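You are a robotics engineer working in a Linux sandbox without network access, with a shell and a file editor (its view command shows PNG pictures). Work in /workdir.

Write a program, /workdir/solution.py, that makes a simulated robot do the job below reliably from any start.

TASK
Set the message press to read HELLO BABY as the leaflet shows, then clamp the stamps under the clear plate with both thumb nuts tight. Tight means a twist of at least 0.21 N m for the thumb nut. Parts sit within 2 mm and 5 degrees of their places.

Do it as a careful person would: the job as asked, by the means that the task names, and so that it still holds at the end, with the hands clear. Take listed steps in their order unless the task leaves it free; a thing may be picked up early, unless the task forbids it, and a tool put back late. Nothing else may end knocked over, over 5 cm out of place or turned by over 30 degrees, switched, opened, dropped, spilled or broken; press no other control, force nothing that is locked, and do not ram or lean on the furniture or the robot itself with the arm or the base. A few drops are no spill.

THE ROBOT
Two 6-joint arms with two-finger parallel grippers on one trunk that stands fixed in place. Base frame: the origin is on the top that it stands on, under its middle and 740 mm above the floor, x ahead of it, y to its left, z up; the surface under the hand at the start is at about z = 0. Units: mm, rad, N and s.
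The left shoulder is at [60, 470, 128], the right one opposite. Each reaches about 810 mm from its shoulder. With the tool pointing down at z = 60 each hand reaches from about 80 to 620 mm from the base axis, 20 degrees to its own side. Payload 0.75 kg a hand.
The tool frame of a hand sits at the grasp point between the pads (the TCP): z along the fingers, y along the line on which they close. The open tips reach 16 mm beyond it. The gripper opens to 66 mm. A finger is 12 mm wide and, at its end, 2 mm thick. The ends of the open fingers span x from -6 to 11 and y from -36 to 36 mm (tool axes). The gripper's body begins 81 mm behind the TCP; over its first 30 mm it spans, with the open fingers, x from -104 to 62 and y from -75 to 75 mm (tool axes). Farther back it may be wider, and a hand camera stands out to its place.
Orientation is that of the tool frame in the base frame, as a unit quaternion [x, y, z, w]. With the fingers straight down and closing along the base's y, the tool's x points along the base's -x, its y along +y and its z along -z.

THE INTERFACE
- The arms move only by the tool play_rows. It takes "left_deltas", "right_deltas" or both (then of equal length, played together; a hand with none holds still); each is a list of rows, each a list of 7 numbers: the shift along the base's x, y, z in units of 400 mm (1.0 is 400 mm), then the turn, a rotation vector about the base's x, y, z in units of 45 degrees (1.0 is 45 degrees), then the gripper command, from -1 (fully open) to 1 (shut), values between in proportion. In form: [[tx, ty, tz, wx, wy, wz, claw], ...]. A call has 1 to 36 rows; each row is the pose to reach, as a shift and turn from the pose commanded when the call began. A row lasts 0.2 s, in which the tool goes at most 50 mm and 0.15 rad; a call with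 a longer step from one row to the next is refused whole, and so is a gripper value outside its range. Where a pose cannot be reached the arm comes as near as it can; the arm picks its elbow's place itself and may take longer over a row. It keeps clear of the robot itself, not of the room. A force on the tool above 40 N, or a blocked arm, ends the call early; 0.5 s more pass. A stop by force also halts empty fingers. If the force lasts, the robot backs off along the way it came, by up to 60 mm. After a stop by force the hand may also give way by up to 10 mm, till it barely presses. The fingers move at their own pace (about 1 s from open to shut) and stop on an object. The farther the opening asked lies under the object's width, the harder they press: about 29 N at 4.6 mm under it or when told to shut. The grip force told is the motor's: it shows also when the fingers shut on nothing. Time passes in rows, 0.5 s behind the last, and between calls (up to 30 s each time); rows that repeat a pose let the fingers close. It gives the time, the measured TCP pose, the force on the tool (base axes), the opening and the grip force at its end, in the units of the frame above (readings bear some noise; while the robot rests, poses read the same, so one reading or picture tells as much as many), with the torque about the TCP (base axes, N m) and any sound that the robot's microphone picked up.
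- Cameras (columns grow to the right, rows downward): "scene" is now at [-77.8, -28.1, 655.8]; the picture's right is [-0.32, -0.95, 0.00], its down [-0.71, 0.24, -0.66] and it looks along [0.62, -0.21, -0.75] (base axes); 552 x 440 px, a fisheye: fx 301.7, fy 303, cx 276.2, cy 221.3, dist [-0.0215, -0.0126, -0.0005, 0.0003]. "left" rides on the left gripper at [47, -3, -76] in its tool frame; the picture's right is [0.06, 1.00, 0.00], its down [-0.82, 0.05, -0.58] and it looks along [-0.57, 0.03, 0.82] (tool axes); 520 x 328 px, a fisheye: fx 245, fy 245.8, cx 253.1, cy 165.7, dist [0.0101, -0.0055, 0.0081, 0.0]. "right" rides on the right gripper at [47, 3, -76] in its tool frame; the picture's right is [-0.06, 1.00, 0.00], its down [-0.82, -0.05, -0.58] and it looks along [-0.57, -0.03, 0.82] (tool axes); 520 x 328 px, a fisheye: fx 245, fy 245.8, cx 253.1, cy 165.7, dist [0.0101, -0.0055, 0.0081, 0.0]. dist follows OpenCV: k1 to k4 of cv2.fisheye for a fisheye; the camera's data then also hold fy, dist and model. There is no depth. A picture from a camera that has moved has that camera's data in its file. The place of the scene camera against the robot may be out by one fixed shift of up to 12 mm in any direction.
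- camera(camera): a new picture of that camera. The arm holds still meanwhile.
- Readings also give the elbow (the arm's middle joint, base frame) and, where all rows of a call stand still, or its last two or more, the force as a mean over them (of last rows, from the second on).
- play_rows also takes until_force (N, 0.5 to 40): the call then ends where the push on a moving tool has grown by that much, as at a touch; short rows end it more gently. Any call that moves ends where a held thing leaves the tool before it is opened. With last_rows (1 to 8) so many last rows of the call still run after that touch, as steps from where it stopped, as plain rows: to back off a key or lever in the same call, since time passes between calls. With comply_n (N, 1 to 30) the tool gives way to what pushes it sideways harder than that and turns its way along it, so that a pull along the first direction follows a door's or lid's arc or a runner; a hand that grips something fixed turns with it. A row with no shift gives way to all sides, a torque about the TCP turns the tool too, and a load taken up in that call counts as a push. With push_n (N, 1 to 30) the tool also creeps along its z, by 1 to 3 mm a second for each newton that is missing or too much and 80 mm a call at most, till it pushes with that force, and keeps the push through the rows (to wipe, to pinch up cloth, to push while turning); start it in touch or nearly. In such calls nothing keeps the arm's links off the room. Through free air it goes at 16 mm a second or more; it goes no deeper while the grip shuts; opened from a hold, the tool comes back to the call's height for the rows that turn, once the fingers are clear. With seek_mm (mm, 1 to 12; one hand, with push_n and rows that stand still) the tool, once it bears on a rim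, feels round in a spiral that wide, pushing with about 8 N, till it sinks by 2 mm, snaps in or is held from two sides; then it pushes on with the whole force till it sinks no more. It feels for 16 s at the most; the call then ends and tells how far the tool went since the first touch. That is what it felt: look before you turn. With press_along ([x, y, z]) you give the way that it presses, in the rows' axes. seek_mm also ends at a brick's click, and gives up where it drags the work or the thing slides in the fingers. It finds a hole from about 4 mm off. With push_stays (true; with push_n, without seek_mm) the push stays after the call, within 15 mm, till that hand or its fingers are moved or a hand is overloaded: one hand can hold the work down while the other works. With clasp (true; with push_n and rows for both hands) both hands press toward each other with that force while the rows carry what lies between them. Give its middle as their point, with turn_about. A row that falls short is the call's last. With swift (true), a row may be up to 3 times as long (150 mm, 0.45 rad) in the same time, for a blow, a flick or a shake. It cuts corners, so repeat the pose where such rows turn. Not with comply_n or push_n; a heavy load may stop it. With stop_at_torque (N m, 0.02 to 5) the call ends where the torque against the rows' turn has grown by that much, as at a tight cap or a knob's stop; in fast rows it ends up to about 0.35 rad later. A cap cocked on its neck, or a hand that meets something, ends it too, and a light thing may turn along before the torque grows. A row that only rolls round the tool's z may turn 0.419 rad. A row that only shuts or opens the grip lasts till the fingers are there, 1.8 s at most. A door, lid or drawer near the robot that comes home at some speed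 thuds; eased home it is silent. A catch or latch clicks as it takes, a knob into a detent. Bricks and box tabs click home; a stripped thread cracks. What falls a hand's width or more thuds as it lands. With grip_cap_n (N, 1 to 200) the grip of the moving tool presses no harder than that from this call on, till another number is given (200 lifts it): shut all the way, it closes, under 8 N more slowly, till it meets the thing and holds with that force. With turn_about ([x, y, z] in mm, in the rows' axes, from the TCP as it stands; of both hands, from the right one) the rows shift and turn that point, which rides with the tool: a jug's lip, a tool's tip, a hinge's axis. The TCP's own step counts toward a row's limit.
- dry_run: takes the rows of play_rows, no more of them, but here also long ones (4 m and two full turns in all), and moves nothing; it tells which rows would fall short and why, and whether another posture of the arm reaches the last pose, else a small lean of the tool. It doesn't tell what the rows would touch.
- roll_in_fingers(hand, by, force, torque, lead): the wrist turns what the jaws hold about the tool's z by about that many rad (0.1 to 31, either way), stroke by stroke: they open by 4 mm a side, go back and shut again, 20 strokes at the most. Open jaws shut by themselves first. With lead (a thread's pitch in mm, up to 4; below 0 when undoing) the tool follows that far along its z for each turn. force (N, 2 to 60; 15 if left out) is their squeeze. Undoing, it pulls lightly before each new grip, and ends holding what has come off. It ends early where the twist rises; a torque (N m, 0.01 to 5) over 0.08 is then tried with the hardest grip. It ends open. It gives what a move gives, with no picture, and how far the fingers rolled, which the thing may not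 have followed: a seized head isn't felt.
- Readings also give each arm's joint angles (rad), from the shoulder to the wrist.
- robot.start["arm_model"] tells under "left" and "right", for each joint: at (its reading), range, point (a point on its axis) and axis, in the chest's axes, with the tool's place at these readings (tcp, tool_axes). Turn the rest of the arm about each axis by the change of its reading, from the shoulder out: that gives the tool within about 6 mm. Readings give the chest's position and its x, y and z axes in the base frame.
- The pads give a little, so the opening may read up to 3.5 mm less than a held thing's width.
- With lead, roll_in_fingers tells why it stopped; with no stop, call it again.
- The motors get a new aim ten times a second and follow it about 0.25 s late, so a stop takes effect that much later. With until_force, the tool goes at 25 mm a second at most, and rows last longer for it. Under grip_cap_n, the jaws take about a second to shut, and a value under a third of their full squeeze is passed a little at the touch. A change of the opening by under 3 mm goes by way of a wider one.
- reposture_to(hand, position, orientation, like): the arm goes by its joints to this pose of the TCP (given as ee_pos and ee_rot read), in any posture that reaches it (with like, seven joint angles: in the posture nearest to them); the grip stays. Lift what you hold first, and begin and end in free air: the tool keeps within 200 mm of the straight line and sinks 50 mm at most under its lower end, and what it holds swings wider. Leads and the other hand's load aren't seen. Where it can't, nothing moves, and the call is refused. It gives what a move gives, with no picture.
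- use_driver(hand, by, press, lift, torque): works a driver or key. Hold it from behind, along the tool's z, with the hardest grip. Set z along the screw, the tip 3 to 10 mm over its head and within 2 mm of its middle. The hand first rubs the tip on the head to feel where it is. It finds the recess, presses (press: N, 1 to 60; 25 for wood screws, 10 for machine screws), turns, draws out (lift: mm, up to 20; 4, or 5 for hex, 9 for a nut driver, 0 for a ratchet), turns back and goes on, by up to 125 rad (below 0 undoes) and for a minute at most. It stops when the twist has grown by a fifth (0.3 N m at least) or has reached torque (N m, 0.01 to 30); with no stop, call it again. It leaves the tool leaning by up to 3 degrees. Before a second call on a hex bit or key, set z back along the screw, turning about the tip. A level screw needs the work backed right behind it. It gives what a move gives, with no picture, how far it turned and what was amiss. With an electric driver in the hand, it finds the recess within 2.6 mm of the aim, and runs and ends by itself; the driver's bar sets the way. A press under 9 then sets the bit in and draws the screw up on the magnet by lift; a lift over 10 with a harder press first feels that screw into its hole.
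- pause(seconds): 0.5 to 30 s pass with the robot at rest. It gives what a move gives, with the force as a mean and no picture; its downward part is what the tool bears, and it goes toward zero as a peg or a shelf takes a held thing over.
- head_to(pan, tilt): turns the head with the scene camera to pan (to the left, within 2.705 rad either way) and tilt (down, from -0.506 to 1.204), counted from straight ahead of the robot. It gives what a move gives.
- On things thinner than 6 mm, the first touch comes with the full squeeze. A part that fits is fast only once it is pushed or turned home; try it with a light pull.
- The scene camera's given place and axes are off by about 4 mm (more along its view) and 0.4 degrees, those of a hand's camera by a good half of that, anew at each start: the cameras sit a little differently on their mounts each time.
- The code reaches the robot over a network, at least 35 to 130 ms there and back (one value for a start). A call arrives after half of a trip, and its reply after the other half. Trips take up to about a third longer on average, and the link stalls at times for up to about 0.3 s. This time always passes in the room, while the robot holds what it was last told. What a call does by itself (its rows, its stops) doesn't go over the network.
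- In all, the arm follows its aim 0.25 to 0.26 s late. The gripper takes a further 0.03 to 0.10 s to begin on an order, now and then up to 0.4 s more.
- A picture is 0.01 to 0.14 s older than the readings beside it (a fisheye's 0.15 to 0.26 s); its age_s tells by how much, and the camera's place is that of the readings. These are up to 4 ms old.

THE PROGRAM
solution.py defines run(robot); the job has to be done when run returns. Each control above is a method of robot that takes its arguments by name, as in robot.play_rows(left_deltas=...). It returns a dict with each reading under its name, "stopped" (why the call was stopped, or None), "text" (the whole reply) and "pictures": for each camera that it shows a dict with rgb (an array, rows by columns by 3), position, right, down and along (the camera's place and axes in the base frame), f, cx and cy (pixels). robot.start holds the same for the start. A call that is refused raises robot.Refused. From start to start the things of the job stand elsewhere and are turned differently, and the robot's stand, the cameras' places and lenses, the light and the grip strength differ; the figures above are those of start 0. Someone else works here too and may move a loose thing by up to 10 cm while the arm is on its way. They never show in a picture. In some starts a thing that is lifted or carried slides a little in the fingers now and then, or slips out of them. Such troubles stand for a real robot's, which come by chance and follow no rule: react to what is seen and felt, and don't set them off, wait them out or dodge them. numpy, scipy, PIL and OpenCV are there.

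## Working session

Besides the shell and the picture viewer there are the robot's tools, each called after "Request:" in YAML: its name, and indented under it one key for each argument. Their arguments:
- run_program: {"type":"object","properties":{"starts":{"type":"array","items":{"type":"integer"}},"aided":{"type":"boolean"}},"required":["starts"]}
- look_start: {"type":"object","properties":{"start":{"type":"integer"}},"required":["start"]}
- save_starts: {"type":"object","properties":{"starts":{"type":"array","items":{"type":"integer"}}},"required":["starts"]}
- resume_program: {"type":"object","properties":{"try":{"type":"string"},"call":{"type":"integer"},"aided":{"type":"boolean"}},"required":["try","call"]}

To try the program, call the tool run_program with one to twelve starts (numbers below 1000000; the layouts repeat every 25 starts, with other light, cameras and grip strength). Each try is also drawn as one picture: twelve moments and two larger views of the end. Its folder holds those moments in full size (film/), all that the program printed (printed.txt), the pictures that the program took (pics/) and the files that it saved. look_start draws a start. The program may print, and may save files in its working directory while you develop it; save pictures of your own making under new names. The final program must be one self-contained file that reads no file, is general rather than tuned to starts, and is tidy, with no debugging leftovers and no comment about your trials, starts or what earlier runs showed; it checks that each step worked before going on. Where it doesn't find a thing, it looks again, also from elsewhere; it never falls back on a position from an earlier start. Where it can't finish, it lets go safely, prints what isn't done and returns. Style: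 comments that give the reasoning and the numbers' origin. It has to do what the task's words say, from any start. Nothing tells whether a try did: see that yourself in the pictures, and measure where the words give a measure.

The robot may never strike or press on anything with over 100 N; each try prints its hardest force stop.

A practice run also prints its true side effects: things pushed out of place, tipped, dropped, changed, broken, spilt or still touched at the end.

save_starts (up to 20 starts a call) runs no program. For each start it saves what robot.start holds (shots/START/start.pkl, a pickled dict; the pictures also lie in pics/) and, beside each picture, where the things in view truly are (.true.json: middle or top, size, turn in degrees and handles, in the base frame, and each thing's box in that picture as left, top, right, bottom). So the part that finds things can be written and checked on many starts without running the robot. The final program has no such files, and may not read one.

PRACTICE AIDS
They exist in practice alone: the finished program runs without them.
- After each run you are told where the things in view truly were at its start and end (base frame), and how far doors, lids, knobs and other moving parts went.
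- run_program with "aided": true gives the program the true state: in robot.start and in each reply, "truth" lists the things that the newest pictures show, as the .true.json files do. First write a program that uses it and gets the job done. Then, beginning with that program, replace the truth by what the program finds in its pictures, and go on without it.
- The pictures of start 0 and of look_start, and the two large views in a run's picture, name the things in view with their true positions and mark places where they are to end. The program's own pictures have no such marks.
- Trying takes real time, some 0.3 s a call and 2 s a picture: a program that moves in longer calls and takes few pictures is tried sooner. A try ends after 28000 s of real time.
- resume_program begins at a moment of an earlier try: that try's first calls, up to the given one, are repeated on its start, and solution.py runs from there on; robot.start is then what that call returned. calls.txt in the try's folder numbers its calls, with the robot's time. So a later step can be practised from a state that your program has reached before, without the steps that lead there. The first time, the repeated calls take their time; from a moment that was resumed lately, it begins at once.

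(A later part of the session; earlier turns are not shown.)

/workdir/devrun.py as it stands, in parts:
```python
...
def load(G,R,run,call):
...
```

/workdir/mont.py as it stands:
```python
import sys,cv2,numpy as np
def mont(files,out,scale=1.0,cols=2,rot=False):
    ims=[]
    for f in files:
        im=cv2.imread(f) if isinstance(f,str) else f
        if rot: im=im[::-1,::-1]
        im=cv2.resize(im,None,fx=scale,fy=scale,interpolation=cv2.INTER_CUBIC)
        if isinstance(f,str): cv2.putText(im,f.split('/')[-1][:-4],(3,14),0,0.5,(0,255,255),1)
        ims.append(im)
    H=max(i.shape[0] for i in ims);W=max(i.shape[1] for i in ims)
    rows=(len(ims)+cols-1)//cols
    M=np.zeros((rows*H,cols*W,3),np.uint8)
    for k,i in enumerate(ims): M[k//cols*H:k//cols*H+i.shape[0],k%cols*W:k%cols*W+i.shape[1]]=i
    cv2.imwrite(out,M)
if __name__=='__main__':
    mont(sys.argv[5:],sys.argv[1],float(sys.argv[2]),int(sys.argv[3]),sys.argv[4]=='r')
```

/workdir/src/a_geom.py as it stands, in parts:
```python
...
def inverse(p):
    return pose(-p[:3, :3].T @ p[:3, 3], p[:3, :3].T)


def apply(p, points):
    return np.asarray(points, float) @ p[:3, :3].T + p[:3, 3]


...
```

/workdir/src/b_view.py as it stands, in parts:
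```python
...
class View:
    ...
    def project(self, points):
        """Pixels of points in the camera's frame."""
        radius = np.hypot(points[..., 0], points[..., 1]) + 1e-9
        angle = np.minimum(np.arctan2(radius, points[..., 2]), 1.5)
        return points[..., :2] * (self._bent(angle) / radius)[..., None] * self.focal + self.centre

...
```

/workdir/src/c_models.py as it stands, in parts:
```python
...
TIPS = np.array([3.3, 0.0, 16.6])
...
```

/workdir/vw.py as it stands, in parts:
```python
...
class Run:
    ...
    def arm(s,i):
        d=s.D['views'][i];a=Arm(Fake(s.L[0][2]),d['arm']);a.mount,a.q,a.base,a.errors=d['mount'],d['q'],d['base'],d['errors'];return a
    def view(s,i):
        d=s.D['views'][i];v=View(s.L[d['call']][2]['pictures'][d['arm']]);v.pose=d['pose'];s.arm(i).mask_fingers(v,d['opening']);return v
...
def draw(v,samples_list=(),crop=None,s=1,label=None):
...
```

View /workdir/runs/015_start26/film.png

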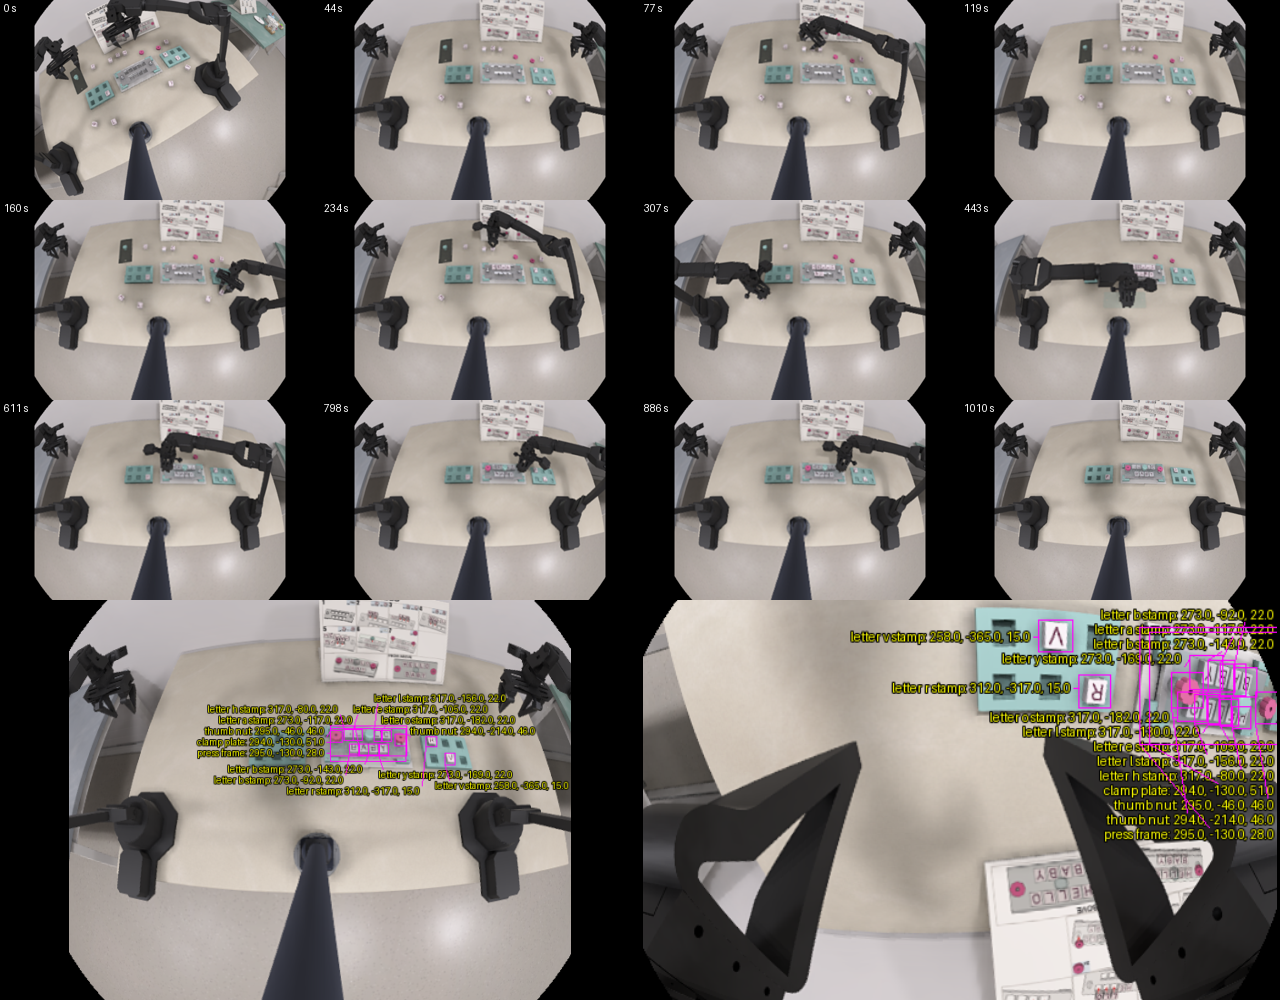

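```bash
cd /workdir; for r in runs/015*; do echo == $r; grep -c "" $r/notes.txt; grep -E "TROUBLE|MOVE" $r/notes.txt; grep "insert" $r/notes.txt | awk '{print $5}' | sort | uniq -c | tr '\n' ' '; done
```

```text
== runs/015_start26
542
[c61 v25 t123] MOVE stamp H [ 459.13 -118.95    0.06] right 1.54 40.7 True [320.18 -71.33]
[c75 v30 t143] MOVE stamp E [ 180.64 -371.77    0.07] right 6.43 36.5 False [ 180. -320.]
[c88 v33 t164] MOVE stamp E [ 182.52 -318.96   -0.09] right 1.12 40.7 True [320.12 -96.9 ]
[c101 v38 t185] MOVE stamp L [113.2   97.02   0.04] right 1.01 40.7 True [ 320.07 -122.47]
[c114 v43 t206] MOVE stamp L [ 143.48 -237.56    0.1 ] right 1.11 40.7 True [ 320.01 -148.04]
[c127 v48 t226] MOVE stamp O [467.47 -76.3    0.04] right 1.05 40.7 True [ 319.96 -173.61]
[c140 v53 t246] MOVE stamp B [ 405.14 -374.55    0.1 ] right 1.11 40.7 True [276.25 -84.02]
[c153 v58 t272] MOVE stamp A [460.36 -22.89   0.12] right 2.76 40.7 True [ 276.2  -109.59]
[c166 v63 t297] MOVE stamp B [151.95 193.06   0.05] left 5.67 40.7 False [180. 100.]
[c179 v66 t321] MOVE stamp B [180.07  99.47  -1.05] right 1.84 40.7 True [ 276.14 -135.16]
[c194 v71 t351] MOVE stamp Y [484.58  87.57   0.12] left 6.29 36.5 False [180. -60.]
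[c206 v74 t381] MOVE stamp Y [181.56 -60.87   0.38] right 1.65 40.7 True [ 276.09 -160.73]
[c224 v81 t418] MOVE plate [474.8  211.02   0.6 ] left 4.85 42.4 False [140. -20.]
[c237 v84 t449] MOVE plate [141.69 -20.39  -0.34] right 0.62 42.4 True [ 298.12 -122.42]
[c251 v89 t471] MOVE nut [ 388.4  -308.1     0.13] right 0.5 41.4 True [298.3  -38.42]
[c411 v102 t736] MOVE nut [ 409.46 -205.47    0.05] right 0.53 41.4 True [ 297.94 -206.42]
[c459 v112 t846] TROUBLE the right arm was stopped: stopped in row 4 (right hand): the torque grew by the amount asked; the commanded pose is now the measured one
     12 0 == runs/015_start27
458
[c59 v24 t120] MOVE stamp H [ -79.74 -170.01    0.13] right 1.55 40.7 True [161.63  17.37]
[c72 v29 t143] MOVE stamp E [ 364.57 -303.91    0.07] right 1.04 40.7 True [161.83  -8.19]
[c85 v34 t161] MOVE stamp L [253.41 -59.86   0.19] right 1.13 40.7 True [162.04 -33.76]
[c98 v39 t186] MOVE stamp L [251.28 314.08   0.09] left 1.65 40.7 True [162.24 -59.33]
[c114 v45 t215] MOVE stamp O [266.48 105.89   0.02] left 1.16 40.7 True [162.45 -84.9 ]
[c159 v66 t262] MOVE stamp B [248.6   37.62   0.08] left 1.37 40.7 True [117.83   4.24]
[c175 v72 t292] MOVE stamp A [ 16.47 177.17   0.03] left 1.12 40.7 True [118.04 -21.33]
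[c188 v77 t312] MOVE stamp B [ 289.53 -117.05    0.07] right 1.57 40.7 True [118.24 -46.9 ]
[c202 v82 t337] MOVE stamp Y [322.33  37.26   0.08] left 1.57 40.7 True [118.44 -72.47]
[c223 v90 t382] MOVE plate [326.89 240.69   0.81] left 0.6 42.4 True [140.09 -33.94]
[c237 v95 t406] MOVE nut [317.55 -41.     0.13] left 0.76 41.4 True [139.42  50.06]
[c326 v108 t587] MOVE nut [ -18.39 -142.38    0.16] right 1.15 41.4 True [ 140.76 -117.94]
     16 0       2 1       2 2       2 3       2 4       2 5 == runs/015_start31
499
[c61 v25 t121] MOVE stamp H [ 490.89 -426.01    0.15] right 1.57 40.7 True [323.57 -78.17]
[c74 v30 t139] MOVE stamp E [ 475.12 -371.7     0.09] right 1.05 40.7 True [ 323.57 -103.74]
[c87 v35 t160] MOVE stamp L [ 416.89 -343.56    0.13] right 1.05 40.7 True [ 323.57 -129.31]
[c100 v40 t181] MOVE stamp L [99.96 62.44  0.04] right 2.21 40.7 True [ 323.57 -154.88]
[c113 v45 t199] MOVE stamp O [407.63 -34.84   0.1 ] right 1.09 40.7 True [ 323.57 -180.45]
[c126 v50 t217] MOVE stamp B [ 412.64 -274.49    0.12] right 1.08 40.7 True [279.67 -90.96]
[c139 v55 t234] MOVE stamp A [460.05 -73.45   0.19] right 1.16 40.7 True [ 279.67 -116.53]
[c152 v60 t261] MOVE stamp B [184.12 275.41   0.06] left 5.61 36.5 False [180.  80.]
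[c166 v63 t289] MOVE stamp B [181.19  80.1   -0.84] right 1.62 40.7 True [ 279.67 -142.1 ]
[c192 v74 t324] MOVE stamp Y [272.38 252.08   0.03] left 5.52 36.5 False [180.  60.]
[c205 v77 t348] MOVE stamp Y [180.89  58.93  -0.85] right 1.53 40.7 True [ 279.67 -167.67]
[c231 v88 t391] MOVE plate [562.25 132.93   1.04] left 5.88 42.4 False [160. -60.]
[c244 v91 t420] MOVE plate [162.11 -59.78   0.37] right 0.62 42.4 True [ 301.62 -129.31]
[c258 v96 t443] MOVE nut [ 409.08 -104.22    0.21] right 0.48 41.4 True [301.62 -45.31]
[c396 v111 t701] MOVE nut [ 491.18 -181.05    0.14] right 0.54 41.4 True [ 301.62 -213.31]
     14 0       3 1       1 2 == runs/015_start44
534
[c59 v24 t118] MOVE stamp H [ 248.36 -175.49    0.08] right 1.56 40.7 True [317.09  22.7 ]
[c72 v29 t136] MOVE stamp E [ 458.15 -277.      0.07] right 1.13 40.7 True [317.22  -2.87]
[c85 v34 t159] MOVE stamp L [ 405.16 -277.      0.07] right 1.15 40.7 True [317.34 -28.44]
[c100 v40 t179] MOVE stamp L [185.82 286.35   0.03] left 2.96 40.7 True [317.47 -54.01]
[c126 v51 t212] MOVE stamp O [405.31  46.53   0.13] left 3.06 40.7 True [317.6  -79.58]
[c145 v59 t232] MOVE stamp B [109.7   78.53   0.08] left 1.14 40.7 True [273.25   9.69]
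[c158 v64 t258] MOVE stamp A [419.94 -39.49   0.06] right 1.57 40.7 True [273.38 -15.88]
[c184 v75 t290] MOVE stamp B [ 395.82 -196.46    0.05] right 1.1 40.7 True [273.51 -41.44]
[c197 v80 t306] MOVE stamp Y [511.16  14.29   0.09] right 7.61 40.7 True [273.63 -67.01]
[c218 v89 t348] MOVE plate [466.5  196.6    0.65] left 0.65 42.4 True [295.39 -28.55]
[c238 v97 t378] MOVE nut [163.59 -69.01   0.17] left 0.44 41.4 True [294.97  55.45]
[c295 v109 t496] TROUBLE the left arm was stopped: stopped in row 5 (left hand): the torque grew by the amount asked; the commanded pose is now the measured one
[c369 v111 t600] MOVE nut [ 235.59 -397.34    0.15] right 1.04 41.4 True [ 295.81 -112.55]
     19 0       7 1       2 2 
```

```bash
cd /workdir && sed -n '/MOVE nut/,$p' runs/015_start26/notes.txt | grep -v -E "press|  nut|load|measure" | cut -c1-130 | awk '/twist/{printf "%s/%s/%s ", $5,$7,$8; next}{print ""; print}' | grep -v '^$' | head -90
```

```text
[c251 v89 t471] MOVE nut [ 388.4  -308.1     0.13] right 0.5 41.4 True [298.3  -38.42]
[c255 v90 t482] gripped nut 25.5 0.04
[c260 v93 t487] insert 0 0.2 [-0.03 -0.69  0.59 -9.14 -6.54  2.28] 0.03
[c265 v94 t495] seated? nut None [ 0.56  0.43  0.15 -2.12 -6.3   0.  ]
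[c270 v95 t510] regrip [ 0.33 84.19 44.13] 0.32 9.02 25.4 -2.61 -0.54
[c277 v96 t525] regrip [ 0.45 84.12 43.48] 0.52 8.49 25.3 -2.61 -1.93
[c284 v97 t541] regrip [ 0.26 84.09 42.8 ] 0.15 7.82 25.3 -2.59 -1.88
[c291 v98 t557] regrip [ 0.37 84.09 41.58] 0.51 7.67 25.3 -2.59 -5.04
[c298 v99 t574] regrip [ 0.33 84.01 40.83] 0.62 7.97 25.4 -2.6 -4.58
2.9/-0.04/25.3 
[c306 v100 t591] regrip [ 0.35 84.07 39.51] 0.52 7.52 25.5 -2.59 -4.78
-2.19/0.04/25.5 -1.79/0.11/25.5 -1.39/0.18/25.5 -1.29/0.16/25.5 -1.19/0.18/25.5 -1.09/0.2/25.5 -0.99/0.2/25.5 -0.89/0.21/25.5 -0.79/0.23/25.5 -0.69/0.19/25.5 -0.59/0.26/25.5 -0.49/0.12/25.5 -0.39/0.23/25.5 -0.29/0.12/25.5 -0.19/0.14/25.5 -0.09/0.1/25.5 0.01/0.15/25.5 0.11/0.14/25.5 0.21/0.17/25.5 0.31/0.09/25.5 0.41/0.16/25.5 0.51/0.12/25.5 0.61/0.21/25.5 0.71/0.12/25.5 0.81/0.13/25.5 0.91/0.09/25.5 1.01/0.08/25.5 1.11/0.11/25.5 1.21/0.13/25.5 1.31/0.14/25.5 1.41/0.08/25.5 1.51/0.03/25.5 1.61/0.0/25.5 1.71/0.07/25.5 1.81/0.03/25.5 1.91/-0.03/25.5 2.01/0.0/25.5 2.11/0.01/25.5 2.21/0.05/25.5 2.31/-0.01/25.5 2.41/0.01/25.5 2.51/0.0/25.5 2.61/0.05/25.5 2.71/0.01/25.5 2.81/0.06/25.5 2.9/0.12/25.5 
[c358 v101 t663] regrip [ 0.15 84.02 38.49] 0.55 7.46 25.3 -2.59 -4.19
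-2.49/0.06/25.3 -2.39/0.11/25.3 -2.29/0.09/25.3 -2.19/0.15/25.3 -2.09/0.16/25.3 -1.99/0.16/25.3 -1.89/0.16/25.3 -1.79/0.11/25.3 -1.69/0.14/25.3 -1.59/0.14/25.3 -1.49/0.18/25.3 -1.39/0.11/25.3 -1.29/0.14/25.3 -1.19/0.26/25.3 -1.09/0.2/25.3 -0.99/0.2/25.3 -0.89/0.12/25.3 -0.79/0.16/25.3 -0.69/0.15/25.3 -0.59/0.16/25.3 -0.49/0.14/25.3 -0.39/0.15/25.3 -0.29/0.16/25.3 -0.19/0.18/25.3 -0.09/0.18/25.3 0.01/0.15/25.3 0.11/0.29/25.5 0.21/0.27/25.5 0.31/0.28/25.5 0.41/0.33/25.5 0.51/0.34/25.5 0.61/0.35/25.5 0.71/0.34/25.5 0.81/0.27/25.5 0.91/0.33/25.5 1.01/0.26/25.6 1.11/0.22/25.6 1.21/0.23/25.6 1.31/0.26/25.6 1.41/0.27/25.6 1.51/0.23/25.6 1.61/0.23/25.6 1.71/0.3/26.0 1.81/0.32/26.3 
[c408 v102 t732] regrip [ 0.25 84.09 38.74] 0.28 34.32 25.1 -2.27 -2.98
-2.17/0.43/25.6 
[c411 v102 t736] checkpoint 411
[c411 v102 t736] checkpoint 411
[c411 v102 t736] MOVE nut [ 409.46 -205.47    0.05] right 0.53 41.4 True [ 297.94 -206.42]
[c415 v103 t747] gripped nut 25.4 -0.09
[c420 v106 t752] insert 0 0.2 [-0.52 -0.3   0.51 -6.03 12.39 -5.56] 0.32
[c425 v107 t759] seated? nut None [ 0.52  0.29  0.   -2.16 -7.    0.  ]
[c430 v108 t775] regrip [  0.34 -83.95  44.18] 0.52 38.97 25.0 -2.6 -0.13
[c437 v109 t790] regrip [  0.52 -84.15  44.32] 0.55 38.15 25.2 -2.59 -6.66
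[c444 v110 t808] regrip [  0.47 -84.15  43.56] 0.76 39.55 25.1 -2.61 -5.91
[c451 v111 t825] regrip [  0.51 -84.16  42.67] 0.52 38.44 25.1 -2.59 -6.99
[c458 v112 t844] regrip [  0.4  -84.22  41.56] 0.81 38.86 25.3 -2.6 -6.54
[c461 v112 t848] checkpoint 461
[c461 v112 t848] checkpoint 461
[c465 v113 t855] regrip [  0.63 -84.08  41.87] 0.32 38.46 25.2 -2.59 -1.36
-2.49/-0.04/25.2 -2.39/0.0/25.2 -2.29/0.03/25.2 -2.19/0.05/25.2 -2.09/-0.09/25.2 -1.99/-0.03/25.2 -1.89/0.01/25.2 -1.79/0.02/25.2 -1.69/0.05/25.2 -1.59/-0.1/25.2 -1.49/-0.04/25.2 -1.39/0.02/25.2 -1.29/0.04/25.2 -1.19/0.01/25.2 -1.09/-0.0/25.2 -0.99/0.06/25.2 -0.89/0.06/25.2 -0.79/0.04/25.2 -0.69/0.02/25.2 -0.59/-0.01/25.2 -0.49/0.02/25.2 -0.39/0.06/25.2 -0.29/0.01/25.2 -0.19/0.0/25.2 -0.09/-0.03/25.2 0.01/-0.05/25.2 0.11/-0.07/25.2 0.21/0.04/25.2 0.31/-0.02/25.2 0.41/-0.02/25.2 0.51/0.01/25.2 0.61/0.01/25.2 0.71/-0.05/25.2 0.81/-0.05/25.2 0.91/-0.05/25.2 1.01/0.04/25.2 1.11/0.01/25.2 1.21/-0.02/25.2 1.31/0.01/25.2 1.41/0.01/25.2 1.51/0.03/25.2 1.61/0.03/25.2 1.71/0.01/25.2 1.81/0.05/25.2 1.91/0.04/25.2 2.01/0.02/25.2 2.11/0.02/25.2 2.21/-0.01/25.2 2.31/-0.04/25.2 2.41/0.03/25.2 2.51/-0.01/25.2 2.61/-0.03/25.2 2.71/-0.05/25.2 2.81/0.03/25.2 2.9/0.03/25.2 
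[c526 v114 t938] regrip [  0.52 -84.2   40.77] 0.53 37.24 25.2 -2.57 -5.72
2.7/-0.04/25.2 2.9/0.02/25.2 
[c535 v115 t960] regrip [  0.42 -84.25  39.64] 0.61 39.09 25.3 -2.6 -4.1
-2.2/0.08/25.3 -1.8/0.09/25.3 -1.4/0.2/25.3 -1.3/0.23/25.3 -1.2/0.18/25.3 -1.1/0.18/25.3 -1.0/0.28/25.3 -0.9/0.22/25.3 -0.8/0.29/25.3 -0.7/0.29/25.3 -0.6/0.43/25.4 
[c548 v115 t979] checkpoint 548
[c548 v115 t979] checkpoint 548
[c552 v116 t988] regrip [  0.4  -84.12  39.85] 0.51 19.22 25.3 -2.25 -0.55
-2.15/0.54/25.9 
[c555 v116 t992] checkpoint 555
[c555 v116 t992] checkpoint 555
[c559 v117 t999] regrip [ 0.18 84.17 38.99] 0.51 35.8 25.4 -2.3 -2.17
-2.2/0.56/25.8 
```

```bash
cd /workdir && sed -n '/MOVE stamp O/,/MOVE stamp B/p' runs/015_start27/notes.txt | cut -c1-170; sed -n '/MOVE stamp L \[185/,/MOVE stamp O/p' runs/015_start44/notes.txt | grep insert| cut -c1-170; grep -E "insert" runs/015_start31/notes.txt runs/015_start44/notes.txt | cut -c1-170
```

```text
[c114 v45 t215] MOVE stamp O [266.48 105.89   0.02] left 1.16 40.7 True [162.45 -84.9 ]
[c116 v46 t220]   upright O O 0.97 0.95 0.51
[c116 v46 t220] measure stamp O [-0.47  0.45  0.88 -4.76  3.3  -8.79]
[c118 v46 t223] gripped stamp O 24.9 -0.87
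[c119 v47 t223]   load 0.84 0.85 [-0.   -0.76  0.59 -2.98  0.96  3.65] 24.9
[c121 v48 t230]   load 0.93 0.94 [-0.09 -0.13 -0.62 17.74  3.51 -0.2 ] 24.9
[c121 v48 t230]   press 0.88 242 [ 0.36 -1.   -0.51 -0.21 -0.27 -1.89]
[c123 v49 t231]   load 0.88 0.88 [ 0.16 -0.08 -0.41  9.97 -6.33 -2.94] 24.9
[c123 v49 t231]   press 0.85 251 [ 0.56 -0.82 -0.4   1.36 -1.4  -0.87]
[c123 v49 t231] insert 0 0.9 [ 2.87  0.83  4.93 17.62 -9.72 -0.41] 4.49
[c125 v50 t233]   load 0.89 0.89 [ 0.05  0.03 -0.02  2.26 -2.35  2.02] 24.9
[c125 v50 t233]   press 0.87 246 [ 0.58 -0.92 -0.28  0.96 -2.12 -0.91]
[c125 v50 t233] insert 0 -1.9 [  2.89   0.98   4.94  23.41 -12.06   2.65] 7.46
[c127 v51 t235]   load 0.91 0.91 [-0.1   0.07  0.04  1.72  5.7  -0.49] 24.9
[c127 v51 t235]   press 0.89 234 [ 1.51 -0.75  0.06  2.6  -4.15 -3.02]
[c129 v52 t236]   load 0.84 0.63 [ 0.1   0.01 -0.26  6.72 -6.97 11.54] 24.9
[c129 v52 t236]   press 0.83 254 [ 0.13 -1.07  0.41  1.64 -1.79 -4.  ]
[c129 v52 t236] insert 1 0.9 [-2.44  0.53  5.34 16.39 -2.94 13.49] 5.03
[c131 v53 t238]   load 0.84 0.84 [ 0.08  0.02  0.24 -4.27 -3.91 -2.27] 24.9
[c131 v53 t238]   press 0.83 250 [-0.33 -1.1  -0.17  2.03 -0.09 -3.76]
[c131 v53 t238] insert 1 -1.9 [-3.1   1.01  5.22 17.28 -3.27 10.72] 6.82
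[c133 v54 t240]   load 0.9 0.9 [-0.03  0.11  0.21 -2.25  1.39  1.1 ] 24.9
[c133 v54 t240]   press 0.89 240 [-0.09 -1.46 -0.32  0.06 -2.81 -4.27]
[c135 v55 t241]   load 0.84 0.84 [ 0.05 -0.14 -0.3   2.33 -2.58 -5.16] 24.9
[c135 v55 t241]   press 0.85 248 [ 0.05 -0.9  -0.12  1.21 -1.05 -1.3 ]
[c135 v55 t241] insert 2 0.9 [ 0.5   1.28  6.03 10.86 -2.5  -6.05] 5.52
[c137 v56 t243]   load 0.87 0.87 [-0.06 -0.04  0.18 -4.24  1.81 -1.62] 24.9
[c137 v56 t243]   press 0.85 247 [-0.45 -1.24  0.13  0.57 -1.21 -2.55]
[c137 v56 t243] insert 2 -1.9 [ 0.1   2.05  5.31 10.38  3.03 -8.79] 7.71
[c139 v57 t245]   load 0.93 0.93 [-0.09  0.11  0.04 -0.86  5.22  1.62] 24.9
[c139 v57 t245]   press 0.89 237 [-0.22 -1.05 -0.1  -0.16 -0.53 -1.92]
[c141 v58 t247]   load 0.87 0.86 [ 0.1  -0.21 -0.31  2.9  -1.95 -7.21] 24.9
[c141 v58 t247]   press 0.85 250 [ 0.28 -0.92 -0.14  1.3  -1.81 -1.45]
[c141 v58 t247] insert 3 0.9 [ 1.87  0.87  4.88 18.57 -1.3  -7.85] 4.18
[c143 v59 t248]   load 0.88 0.88 [ 0.01 -0.02 -0.03 -0.47 -0.33 -1.83] 24.9
[c143 v59 t248]   press 0.85 250 [ 0.24 -0.49 -0.63  3.37 -2.22 -2.24]
[c143 v59 t248] insert 3 -1.9 [ 1.85  0.93  4.84 19.18 -2.18 -8.89] 6.39
[c145 v60 t250]   load 0.88 0.88 [-0.04  0.18  0.23  0.62  0.11  7.43] 24.9
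[c145 v60 t250]   press 0.88 236 [ 0.94 -1.13  0.86  0.28 -4.71 -2.6 ]
[c147 v61 t252]   load 0.8 0.72 [-0.09 -0.04 -0.23  4.26  2.38  4.23] 24.9
[c147 v61 t252]   press 0.84 254 [ 0.54 -1.22 -0.26  0.4  -1.27 -2.88]
[c147 v61 t252] insert 4 0.9 [-1.44  0.29  5.14 10.3   4.18  3.17] 3.27
[c149 v62 t253]   load 0.83 0.83 [ 0.02 -0.03  0.06 -2.33 -0.17  0.66] 24.9
[c149 v62 t253]   press 0.84 252 [ 0.79 -0.96  0.14  1.07 -2.43 -3.04]
[c149 v62 t253] insert 4 -1.9 [-1.19  0.47  4.51  8.64  2.84  3.98] 5.78
[c151 v63 t255]   load 0.89 0.89 [ 0.08  0.21  0.35 -0.76 -3.63 -1.34] 24.9
[c151 v63 t255]   press 0.9 238 [-0.39 -1.57  0.24 -2.09 -2.38 -1.65]
[c153 v64 t257]   load 0.79 0.79 [ 0.07 -0.02 -0.13  3.17 -3.13  6.46] 24.9
[c153 v64 t257]   press 0.83 254 [ 0.45 -0.85 -0.29  2.05 -1.77 -2.65]
[c153 v64 t257] insert 5 0.9 [-0.57  0.24  4.27 10.71 -1.45  8.44] 2.75
[c155 v65 t258]   load 0.71 0.73 [  0.19   0.13   0.46  -8.87 -10.2  -11.23] 24.9
[c155 v65 t258]   press 0.83 256 [ 0.89 -0.82 -0.12  1.43 -3.17 -1.36]
[c155 v65 t258] insert 5 -1.9 [  0.21  -0.11   1.22   0.28 -13.18  -2.29] 2.27
[c159 v66 t262]   press 0.89 293 [ 1.36 -1.16  0.29 -1.77 -4.75 -1.72]
[c159 v66 t262]   upright O O 0.97 0.81 0.72
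[c159 v66 t262] measure stamp O [  0.11  -0.25   0.42 -14.12  -7.21  -7.18]
[c159 v66 t262] seated? stamp O O [-0.11  0.25  0.42 14.12  7.21 -7.18]
[c159 v66 t262] checkpoint 159
[c159 v66 t262] MOVE stamp B [248.6   37.62   0.08] left 1.37 40.7 True [117.83   4.24]
[c110 v44 t198] insert 0 0.9 [   0.14   -5.72    6.29 -101.79   -7.16   -9.82] 3.89
[c112 v45 t199] insert 0 -1.9 [  0.24  -5.36   4.03 -80.62  -6.72  -7.96] 5.76
[c116 v47 t203] insert 1 0.9 [  0.6    2.4    4.02  -4.61 -13.15   1.84] 4.42
[c118 v48 t204] insert 1 -1.9 [  1.06   2.04   4.31  -7.33 -24.05  -1.54] 6.51
[c122 v50 t208] insert 2 0.9 [ 0.2   2.01  0.2  99.52 -3.84 -5.91] -2.45
runs/015_start31/notes.txt:[c70 v29 t135] insert 0 0.9 [-0.13  0.43  1.56  9.56 10.99 -1.37] 1.14
runs/015_start31/notes.txt:[c83 v34 t156] insert 0 0.9 [  0.45   0.33   1.36 -15.41  -5.81  -5.1 ] 0.45
runs/015_start31/notes.txt:[c96 v39 t176] insert 0 0.9 [-0.46  0.49  0.05 14.98  1.26 16.6 ] -1.5
runs/015_start31/notes.txt:[c109 v44 t195] insert 0 0.9 [-0.12  0.71  2.18  0.48  0.74  0.89] 1.2
runs/015_start31/notes.txt:[c122 v49 t212] insert 0 0.9 [-0.28  0.29  1.85  5.53 10.98 -7.18] 0.71
runs/015_start31/notes.txt:[c135 v54 t229] insert 0 0.9 [ 0.29  1.02  0.03  9.97  5.76 -7.83] -1.29
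runs/015_start31/notes.txt:[c148 v59 t257] insert 0 0.9 [ 0.02  0.24  2.63 -5.9  13.75 -1.04] 1.12
runs/015_start31/notes.txt:[c176 v67 t310] insert 0 0.9 [0.36 2.49 5.02 0.5  5.82 0.11] 4.75
runs/015_start31/notes.txt:[c178 v68 t312] insert 0 -1.9 [ 0.56  3.16  4.87  5.    3.5  -1.93] 7.32
runs/015_start31/notes.txt:[c182 v70 t315] insert 1 0.9 [ 0.42 -1.42  5.21  2.23  7.47  8.15] 4.53
runs/015_start31/notes.txt:[c184 v71 t316] insert 1 -1.9 [ 0.83 -0.87  4.98 -8.72 10.73  1.97] 6.59
runs/015_start31/notes.txt:[c188 v73 t320] insert 2 0.9 [ -0.11   0.55   0.85   2.8   -3.81 -13.88] -0.1
runs/015_start31/notes.txt:[c215 v81 t366] insert 0 0.9 [ 1.37  0.55  4.54 -6.46  3.35 -5.39] 3.77
runs/015_start31/notes.txt:[c217 v82 t367] insert 0 -1.9 [ 1.52  0.97  4.15 -9.92 -2.82 -3.86] 5.95
runs/015_start31/notes.txt:[c221 v84 t371] insert 1 0.9 [ -0.27   3.44  -0.88 128.68  -1.62   2.41] -0.53
runs/015_start31/notes.txt:[c254 v95 t438] insert 0 11.3 [ 0.42 -0.34 11.7   2.64  2.34 -2.68] -0.69
runs/015_start31/notes.txt:[c267 v100 t460] insert 0 0.2 [  0.1   -0.44   0.12 -12.69  -3.12  -4.45] -0.07
runs/015_start31/notes.txt:[c406 v115 t722] insert 0 0.2 [-0.82  0.37  0.67  7.76 14.93 -3.08] -0.03
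runs/015_start44/notes.txt:[c68 v28 t132] insert 0 0.9 [-0.05  0.69  0.31  1.92 -0.18 -5.1 ] -1.46
runs/015_start44/notes.txt:[c81 v33 t155] insert 0 0.9 [ 0.31  0.21  2.65 -1.9  -2.44  0.9 ] 2.01
runs/015_start44/notes.txt:[c94 v38 t174] insert 0 0.9 [ 0.64 -0.13  3.75 -8.79 -3.02 -0.61] 1.59
runs/015_start44/notes.txt:[c96 v39 t175] insert 0 -1.9 [  0.71   2.32  -1.63 100.87 -13.19  -0.29] -0.08
runs/015_start44/notes.txt:[c110 v44 t198] insert 0 0.9 [   0.14   -5.72    6.29 -101.79   -7.16   -9.82] 3.89
runs/015_start44/notes.txt:[c112 v45 t199] insert 0 -1.9 [  0.24  -5.36   4.03 -80.62  -6.72  -7.96] 5.76
runs/015_start44/notes.txt:[c116 v47 t203] insert 1 0.9 [  0.6    2.4    4.02  -4.61 -13.15   1.84] 4.42
runs/015_start44/notes.txt:[c118 v48 t204] insert 1 -1.9 [  1.06   2.04   4.31  -7.33 -24.05  -1.54] 6.51
runs/015_start44/notes.txt:[c122 v50 t208] insert 2 0.9 [ 0.2   2.01  0.2  99.52 -3.84 -5.91] -2.45
runs/015_start44/notes.txt:[c135 v55 t223] insert 0 0.9 [ 0.63 -3.33  5.43 -8.71 -5.01 -8.07] 4.49
runs/015_start44/notes.txt:[c137 v56 t225] insert 0 -1.9 [  1.09  -3.93   5.25 -14.4  -11.3   -9.  ] 6.82
runs/015_start44/notes.txt:[c141 v58 t228] insert 1 0.9 [  0.4   -0.3    0.97 -14.01 -11.34  -0.24] -2.29
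runs/015_start44/notes.txt:[c154 v63 t254] insert 0 0.9 [ 0.05  0.73  0.55 -2.62 -1.68  7.27] 0.77
runs/015_start44/notes.txt:[c168 v68 t277] insert 0 0.9 [ 1.16  2.47  5.42 -0.66  1.52  3.61] 4.43
runs/015_start44/notes.txt:[c170 v69 t278] insert 0 -1.9 [ 1.15  2.76  5.38 -3.19  2.34  5.33] 7.39
runs/015_start44/notes.txt:[c174 v71 t281] insert 1 0.9 [-1.52  1.39  4.98 12.15  4.71 -5.34] 4.16
runs/015_start44/notes.txt:[c176 v72 t283] insert 1 -1.9 [-1.13  1.64  5.31 10.93  2.17 -9.15] 6.4
runs/015_start44/notes.txt:[c180 v74 t286] insert 2 0.9 [  0.57   0.43   1.2   13.6  -10.18  -3.28] 1.49
runs/015_start44/notes.txt:[c193 v79 t302] insert 0 0.9 [  0.54   0.58   1.21  12.06  -1.93 -13.38] 0.65
runs/015_start44/notes.txt:[c208 v85 t328] insert 0 0.9 [-0.45  0.3   1.41 11.55 -4.1   3.39] 0.79
runs/015_start44/notes.txt:[c228 v93 t369] insert 0 11.3 [  0.5   -0.83  14.71  -1.89  -4.58 -13.05] 3.29
runs/015_start44/notes.txt:[c230 v94 t370] insert 0 8.5 [  0.6   -0.75  14.63  -3.26  -4.93 -11.85] 5.82
runs/015_start44/notes.txt:[c234 v96 t374] insert 1 11.3 [-0.4  -0.26 10.08  5.55  4.43  1.67] -1.08
runs/015_start44/notes.txt:[c247 v101 t393] insert 0 0.2 [ 0.14 -0.45  3.43  2.75  0.52  0.28] 3.55
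runs/015_start44/notes.txt:[c249 v102 t395] insert 0 -2.6 [-0.15  0.33  0.22 13.49 14.83  2.08] 3.38
runs/015_start44/notes.txt:[c379 v115 t616] insert 0 0.2 [ 1.05  0.19  4.69 -2.47 -2.14  1.43] 4.68
runs/015_start44/notes.txt:[c381 v116 t618] insert 0 -2.6 [ 1.29  0.56  4.76 -1.65 -5.29  1.34] 6.95
runs/015_start44/notes.txt:[c385 v118 t621] insert 1 0.2 [ -0.31  -0.84   0.36 -13.25  -0.06   1.26] 0.53
```

```bash
cd /workdir && sed -n '/MOVE stamp L \[405/,/MOVE stamp O/p' runs/015_start44/notes.txt | cut -c1-170; cat vw.py
```

```text
"""dev: rebuild the Views of a run"""
import os; os.environ['OMP_NUM_THREADS']='1'
from core import *; import core,pickle,sys
from mont import mont
np.set_printoptions(linewidth=220,suppress=True,precision=2)
core.note=lambda *a:None
class Fake:
    def __init__(s,st): s.start=st
class Run:
    def __init__(s,d):
        s.L=pickle.load(open(f'runs/{d}/log.pkl','rb'));s.D=pickle.load(open(f'runs/{d}/views.pkl','rb'));s.press=s.D['press'];s.n=len(s.D['views'])
    def arm(s,i):
        d=s.D['views'][i];a=Arm(Fake(s.L[0][2]),d['arm']);a.mount,a.q,a.base,a.errors=d['mount'],d['q'],d['base'],d['errors'];return a
    def view(s,i):
        d=s.D['views'][i];v=View(s.L[d['call']][2]['pictures'][d['arm']]);v.pose=d['pose'];s.arm(i).mask_fingers(v,d['opening']);return v
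    def truth(s):
        T={}
        for n,k,r in s.L:
            for t in r.get('truth',[]): T[(t['name'],tuple(t['centre']))]=t
        return list(T.values())
def draw(v,samples_list=(),crop=None,s=1,label=None):
    im=np.clip(v.rgb[...,::-1],0,255).astype(np.uint8);x0=y0=0
    if crop is not None:
        c,r=crop;x0,y0=int(c[0])-r,int(c[1])-r;im=cv2.copyMakeBorder(im,400,400,400,400,0)[y0+400:y0+400+2*r,x0+400:x0+400+2*r]
    im=cv2.resize(im,None,fx=s,fy=s,interpolation=cv2.INTER_CUBIC)
    for pts,col in samples_list:
        for u in v.project(pts[:,:3]): cv2.circle(im,(int((u[0]-x0+.5)*s),int((u[1]-y0+.5)*s)),1,col,-1)
    if label: cv2.putText(im,label,(3,14),0,.45,(0,0,255),1)
    return im
if __name__=='__main__':
    R=Run(sys.argv[1]);sc=float(sys.argv[2]);cols=int(sys.argv[3])
    mont([draw(R.view(int(i)),s=sc,label=i) for i in sys.argv[4:]],'v/a.png',1,cols)
```

```bash
cd /workdir && awk '/MOVE stamp L/{f=1} /MOVE stamp O/{f=0} f' runs/015_start44/notes.txt | cut -c1-170; python - <<'E'
import pickle
L=pickle.load(open('runs/015_start44/log.pkl','rb'))
for i in range(86,126):
    n,k,r=L[i]
    T=[t for t in r.get('truth',[]) if 'letter l' in t['name']]
    print(i,n,r['stopped'],[(t['centre'],{k:v for k,v in t.items() if k in('yaw','tilt','turn')}) for t in T], r['right_grip_width'],r['left_grip_width'])
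print(T[0] if T else '')
E
```

```text
[c85 v34 t159] MOVE stamp L [ 405.16 -277.      0.07] right 1.15 40.7 True [317.34 -28.44]
[c87 v35 t165]   upright L L 0.97 0.88 0.26
[c87 v35 t165] measure stamp L [ 0.07 -1.1  -1.16 -8.48 -7.43  1.76]
[c89 v35 t168] gripped stamp L 24.8 -2.0
[c90 v36 t168]   load 0.83 0.83 [ 0.06 -1.17  1.7  -0.98 -5.93  0.64] 24.8
[c92 v37 t172]   load 0.83 0.82 [  0.39  -0.23   0.19   0.33 -10.94  -8.34] 24.8
[c92 v37 t172]   press 0.8 209 [  0.22  -0.92   0.56  -9.95 -11.96  -2.74]
[c94 v38 t174]   load 0.7 0.71 [ -0.13  -0.1    0.14 -10.71   1.39   0.86] 24.8
[c94 v38 t174]   press 0.81 219 [ -0.58  -1.06  -0.52 -11.02  -9.27  -0.98]
[c94 v38 t174] insert 0 0.9 [ 0.64 -0.13  3.75 -8.79 -3.02 -0.61] 1.59
[c96 v39 t175]   load 0.65 0.74 [  0.1    2.37  -0.65 113.49  -5.23   0.93] 24.8
[c96 v39 t175]   press 0.79 213 [-0.29 -0.43 -0.2  -6.38 -4.84  0.11]
[c96 v39 t175] insert 0 -1.9 [  0.71   2.32  -1.63 100.87 -13.19  -0.29] -0.08
[c100 v40 t179]   press 0.79 259 [-0.23 -0.63  0.94 -3.46 -2.32  0.2 ]
[c100 v40 t179]   upright L L 0.98 0.83 1.53
[c100 v40 t179] measure stamp L [ 0.22  0.58 -0.78 30.07  1.74 -1.37]
[c100 v40 t179] seated? stamp L L [ 0.22  0.58 -0.78 30.07  1.74 -1.37]
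[c100 v40 t179] checkpoint 100
[c100 v40 t179] MOVE stamp L [185.82 286.35   0.03] left 2.96 40.7 True [317.47 -54.01]
[c103 v41 t189]   upright L L 0.98 0.86 0.79
[c103 v41 t189] measure stamp L [-0.87  0.2  -1.31 10.91 10.3  21.72]
[c105 v41 t192] gripped stamp L 24.9 -0.64
[c106 v42 t192]   load 0.64 0.67 [-0.14 -0.7   0.04 -2.29  1.26  6.4 ] 24.9
[c108 v43 t196]   load 0.83 0.84 [ 0.27  0.11 -0.46 -8.32 -8.29 -5.25] 24.9
[c108 v43 t196]   press 0.8 226 [ 0.09 -1.14  0.16 -5.48  4.82  3.26]
[c110 v44 t198]   load 0.67 0.75 [  0.01  -2.12   0.69 -84.12   0.14  -6.32] 24.9
[c110 v44 t198]   press 0.78 216 [-0.72 -1.45 -0.44 -1.23  5.74  0.92]
[c110 v44 t198] insert 0 0.9 [   0.14   -5.72    6.29 -101.79   -7.16   -9.82] 3.89
[c112 v45 t199]   load 0.73 0.77 [-0.09  1.16 -0.89 24.39  0.02  0.99] 24.9
[c112 v45 t199]   press 0.78 216 [-0.53 -1.43 -0.14 -1.62  3.45  1.23]
[c112 v45 t199] insert 0 -1.9 [  0.24  -5.36   4.03 -80.62  -6.72  -7.96] 5.76
[c114 v46 t201]   load 0.87 0.9 [ 0.16  0.67  0.19 31.66 -6.58 -1.04] 24.9
[c114 v46 t201]   press 0.82 220 [ 0.57  0.42 -0.81 -1.09  3.14  1.4 ]
[c116 v47 t203]   load 0.77 0.69 [-0.01  0.25 -0.32  6.18 -5.48  1.76] 24.9
[c116 v47 t203]   press 0.8 217 [-0.57 -1.27  0.25 -2.46  5.9   1.7 ]
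[c116 v47 t203] insert 1 0.9 [  0.6    2.4    4.02  -4.61 -13.15   1.84] 4.42
[c118 v48 t204]   load 0.76 0.7 [ 0.05  0.07  0.05  3.95 -2.89 -1.32] 24.9
[c118 v48 t204]   press 0.79 215 [-0.13 -0.3  -0.44  1.47 12.6   4.79]
[c118 v48 t204] insert 1 -1.9 [  1.06   2.04   4.31  -7.33 -24.05  -1.54] 6.51
[c120 v49 t206]   load 0.91 0.91 [ 0.14 -0.07  0.27  5.73 -1.53 -3.66] 24.9
[c120 v49 t206]   press 0.83 219 [ 0.   -1.22  0.78 -5.41  5.13  2.73]
[c122 v50 t208]   load 0.6 0.77 [  0.26   1.05   1.41 101.59  -1.08  -5.87] 24.9
[c122 v50 t208]   press 0.77 218 [-0.53 -1.19  0.52 -2.43  5.45  1.29]
[c122 v50 t208] insert 2 0.9 [ 0.2   2.01  0.2  99.52 -3.84 -5.91] -2.45
[c126 v51 t212]   press 0.83 277 [-0.29 -1.16  1.36 -5.02  4.1   2.11]
[c126 v51 t212]   upright L L 0.97 0.87 1.02
[c126 v51 t212] measure stamp L [ 0.    0.38  0.13 21.37  2.9  -4.98]
[c126 v51 t212] seated? stamp L L [ 0.    0.38  0.13 21.37  2.9  -4.98]
[c126 v51 t212] checkpoint 126
86 play_rows None [([184.0, 285.0, 11.0], {'yaw': -91.0, 'tilt': 0}), ([404.0, -280.0, 11.0], {'yaw': -19.0, 'tilt': 0})] 40.9 66.0Traceback (most recent call last):
  File "<stdin>", line 6, in <module>
KeyError: 'right_grip_width'
```

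```bash
cd /workdir && python - <<'E'
import pickle
L=pickle.load(open('runs/015_start44/log.pkl','rb'))
for i in range(86,126):
    n,k,r=L[i]
    T=[t for t in r.get('truth',[]) if 'letter l' in t['name']]
    print(i,n,[(t['centre'],{k:v for k,v in t.items() if k in('yaw','tilt','turn')}) for t in T], r.get('right_grip_width'),r.get('left_grip_width'))
E
cat > an35.py <<'E'
from vw import *
R=Run(sys.argv[1]);ims=[]
for i in map(int,sys.argv[2:]):
    v=R.view(i);a=R.arm(i);c=v.project(apply(inverse(a.mount),[TIPS]))[0]
    ims.append(draw(v,crop=(c,70),s=3,label=str(i)))
mont(ims,'v/a.png',1,3)
E
python an35.py 015_start44 37 38 39 43 44 45 47 49 50
```

```text
86 play_rows [([184.0, 285.0, 11.0], {'yaw': -91.0, 'tilt': 0}), ([404.0, -280.0, 11.0], {'yaw': -19.0, 'tilt': 0})] 40.9 66.0
87 camera [([184.0, 285.0, 11.0], {'yaw': -91.0, 'tilt': 0}), ([404.0, -280.0, 11.0], {'yaw': -19.0, 'tilt': 0})] None None
88 play_rows [([184.0, 285.0, 11.0], {'yaw': -91.0, 'tilt': 0}), ([404.0, -280.0, 11.0], {'yaw': -19.0, 'tilt': 0})] 40.9 66.0
89 play_rows [([184.0, 285.0, 11.0], {'yaw': -91.0, 'tilt': 0}), ([404.0, -279.0, 11.0], {'yaw': -20.0, 'tilt': 0})] 24.8 66.0
90 camera [([184.0, 285.0, 11.0], {'yaw': -91.0, 'tilt': 0}), ([404.0, -279.0, 11.0], {'yaw': -20.0, 'tilt': 0})] None None
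91 play_rows [([184.0, 285.0, 11.0], {'yaw': -91.0, 'tilt': 0}), ([315.0, -27.0, 41.0], {'yaw': -90.0, 'tilt': 0})] 24.8 66.0
92 camera [([184.0, 285.0, 11.0], {'yaw': -91.0, 'tilt': 0}), ([315.0, -27.0, 41.0], {'yaw': -90.0, 'tilt': 0})] None None
93 play_rows [([184.0, 285.0, 11.0], {'yaw': -91.0, 'tilt': 0}), ([317.0, -30.0, 27.0], {'yaw': -90.0, 'tilt': 0})] 24.8 66.0
94 camera [([184.0, 285.0, 11.0], {'yaw': -91.0, 'tilt': 0}), ([317.0, -30.0, 27.0], {'yaw': -90.0, 'tilt': 0})] None None
95 play_rows [([184.0, 285.0, 11.0], {'yaw': -91.0, 'tilt': 0}), ([318.0, -30.0, 22.0], {'yaw': -90.0, 'tilt': 1})] 24.8 66.0
96 camera [([184.0, 285.0, 11.0], {'yaw': -91.0, 'tilt': 0}), ([318.0, -30.0, 22.0], {'yaw': -90.0, 'tilt': 1})] None None
97 play_rows [([184.0, 285.0, 11.0], {'yaw': -91.0, 'tilt': 0}), ([318.0, -30.0, 22.0], {'yaw': -90.0, 'tilt': 1})] 24.8 66.0
98 play_rows [([184.0, 285.0, 11.0], {'yaw': -91.0, 'tilt': 0}), ([318.0, -30.0, 22.0], {'yaw': -90.0, 'tilt': 0})] 33.7 66.0
99 play_rows [([184.0, 285.0, 11.0], {'yaw': -91.0, 'tilt': 0}), ([318.0, -30.0, 22.0], {'yaw': -90.0, 'tilt': 0})] 33.8 66.0
100 camera [([184.0, 285.0, 11.0], {'yaw': -91.0, 'tilt': 0}), ([318.0, -30.0, 22.0], {'yaw': -90.0, 'tilt': 0})] None None
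101 play_rows [([184.0, 285.0, 11.0], {'yaw': -91.0, 'tilt': 0}), ([318.0, -30.0, 22.0], {'yaw': -90.0, 'tilt': 0})] 66.0 66.0
102 play_rows [([184.0, 285.0, 11.0], {'yaw': -91.0, 'tilt': 0}), ([318.0, -30.0, 22.0], {'yaw': -90.0, 'tilt': 0})] 66.0 41.5
103 camera [([184.0, 285.0, 11.0], {'yaw': -91.0, 'tilt': 0}), ([318.0, -30.0, 22.0], {'yaw': -90.0, 'tilt': 0})] None None
104 play_rows [([184.0, 285.0, 11.0], {'yaw': -91.0, 'tilt': 0}), ([318.0, -30.0, 22.0], {'yaw': -90.0, 'tilt': 0})] 66.0 41.5
105 play_rows [([183.0, 284.0, 11.0], {'yaw': -90.0, 'tilt': 0}), ([318.0, -30.0, 22.0], {'yaw': -90.0, 'tilt': 0})] 66.0 24.9
106 camera [([183.0, 284.0, 11.0], {'yaw': -90.0, 'tilt': 0}), ([318.0, -30.0, 22.0], {'yaw': -90.0, 'tilt': 0})] None None
107 play_rows [([319.0, -52.0, 39.0], {'yaw': -91.0, 'tilt': 0}), ([318.0, -30.0, 22.0], {'yaw': -90.0, 'tilt': 0})] 66.0 24.9
108 camera [([319.0, -52.0, 39.0], {'yaw': -91.0, 'tilt': 0}), ([318.0, -30.0, 22.0], {'yaw': -90.0, 'tilt': 0})] None None
109 play_rows [([318.0, -60.0, 29.0], {'yaw': -91.0, 'tilt': 1}), ([318.0, -30.0, 22.0], {'yaw': -90.0, 'tilt': 0})] 66.0 24.9
110 camera [([318.0, -60.0, 29.0], {'yaw': -91.0, 'tilt': 1}), ([318.0, -30.0, 22.0], {'yaw': -90.0, 'tilt': 0})] None None
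111 play_rows [([318.0, -61.0, 28.0], {'yaw': -91.0, 'tilt': 1}), ([318.0, -30.0, 22.0], {'yaw': -90.0, 'tilt': 0})] 66.0 24.9
112 camera [([318.0, -61.0, 28.0], {'yaw': -91.0, 'tilt': 1}), ([318.0, -30.0, 22.0], {'yaw': -90.0, 'tilt': 0})] None None
113 play_rows [([316.0, -60.0, 46.0], {'yaw': -90.0, 'tilt': 1}), ([318.0, -30.0, 22.0], {'yaw': -90.0, 'tilt': 0})] 66.0 24.9
114 camera [([316.0, -60.0, 46.0], {'yaw': -90.0, 'tilt': 1}), ([318.0, -30.0, 22.0], {'yaw': -90.0, 'tilt': 0})] None None
115 play_rows [([318.0, -54.0, 28.0], {'yaw': -90.0, 'tilt': 1}), ([318.0, -30.0, 22.0], {'yaw': -90.0, 'tilt': 0})] 66.0 24.9
116 camera [([318.0, -54.0, 28.0], {'yaw': -90.0, 'tilt': 1}), ([318.0, -30.0, 22.0], {'yaw': -90.0, 'tilt': 0})] None None
117 play_rows [([318.0, -54.0, 28.0], {'yaw': -90.0, 'tilt': 1}), ([318.0, -30.0, 22.0], {'yaw': -90.0, 'tilt': 0})] 66.0 24.9
118 camera [([318.0, -54.0, 28.0], {'yaw': -90.0, 'tilt': 1}), ([318.0, -30.0, 22.0], {'yaw': -90.0, 'tilt': 0})] None None
119 play_rows [([319.0, -53.0, 41.0], {'yaw': -90.0, 'tilt': 2}), ([318.0, -30.0, 22.0], {'yaw': -90.0, 'tilt': 0})] 66.0 24.9
120 camera [([319.0, -53.0, 41.0], {'yaw': -90.0, 'tilt': 2}), ([318.0, -30.0, 22.0], {'yaw': -90.0, 'tilt': 0})] None None
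121 play_rows [([317.0, -55.0, 22.0], {'yaw': -90.0, 'tilt': 1}), ([318.0, -30.0, 22.0], {'yaw': -90.0, 'tilt': 0})] 66.0 24.9
122 camera [([317.0, -55.0, 22.0], {'yaw': -90.0, 'tilt': 1}), ([318.0, -30.0, 22.0], {'yaw': -90.0, 'tilt': 0})] None None
123 play_rows [([317.0, -56.0, 22.0], {'yaw': -90.0, 'tilt': 1}), ([318.0, -30.0, 22.0], {'yaw': -90.0, 'tilt': 0})] 66.0 24.9
124 play_rows [([317.0, -56.0, 22.0], {'yaw': -90.0, 'tilt': 0}), ([318.0, -30.0, 22.0], {'yaw': -90.0, 'tilt': 0})] 66.0 33.9
125 play_rows [([317.0, -56.0, 22.0], {'yaw': -90.0, 'tilt': 0}), ([318.0, -30.0, 22.0], {'yaw': -90.0, 'tilt': 0})] 66.0 33.9
```

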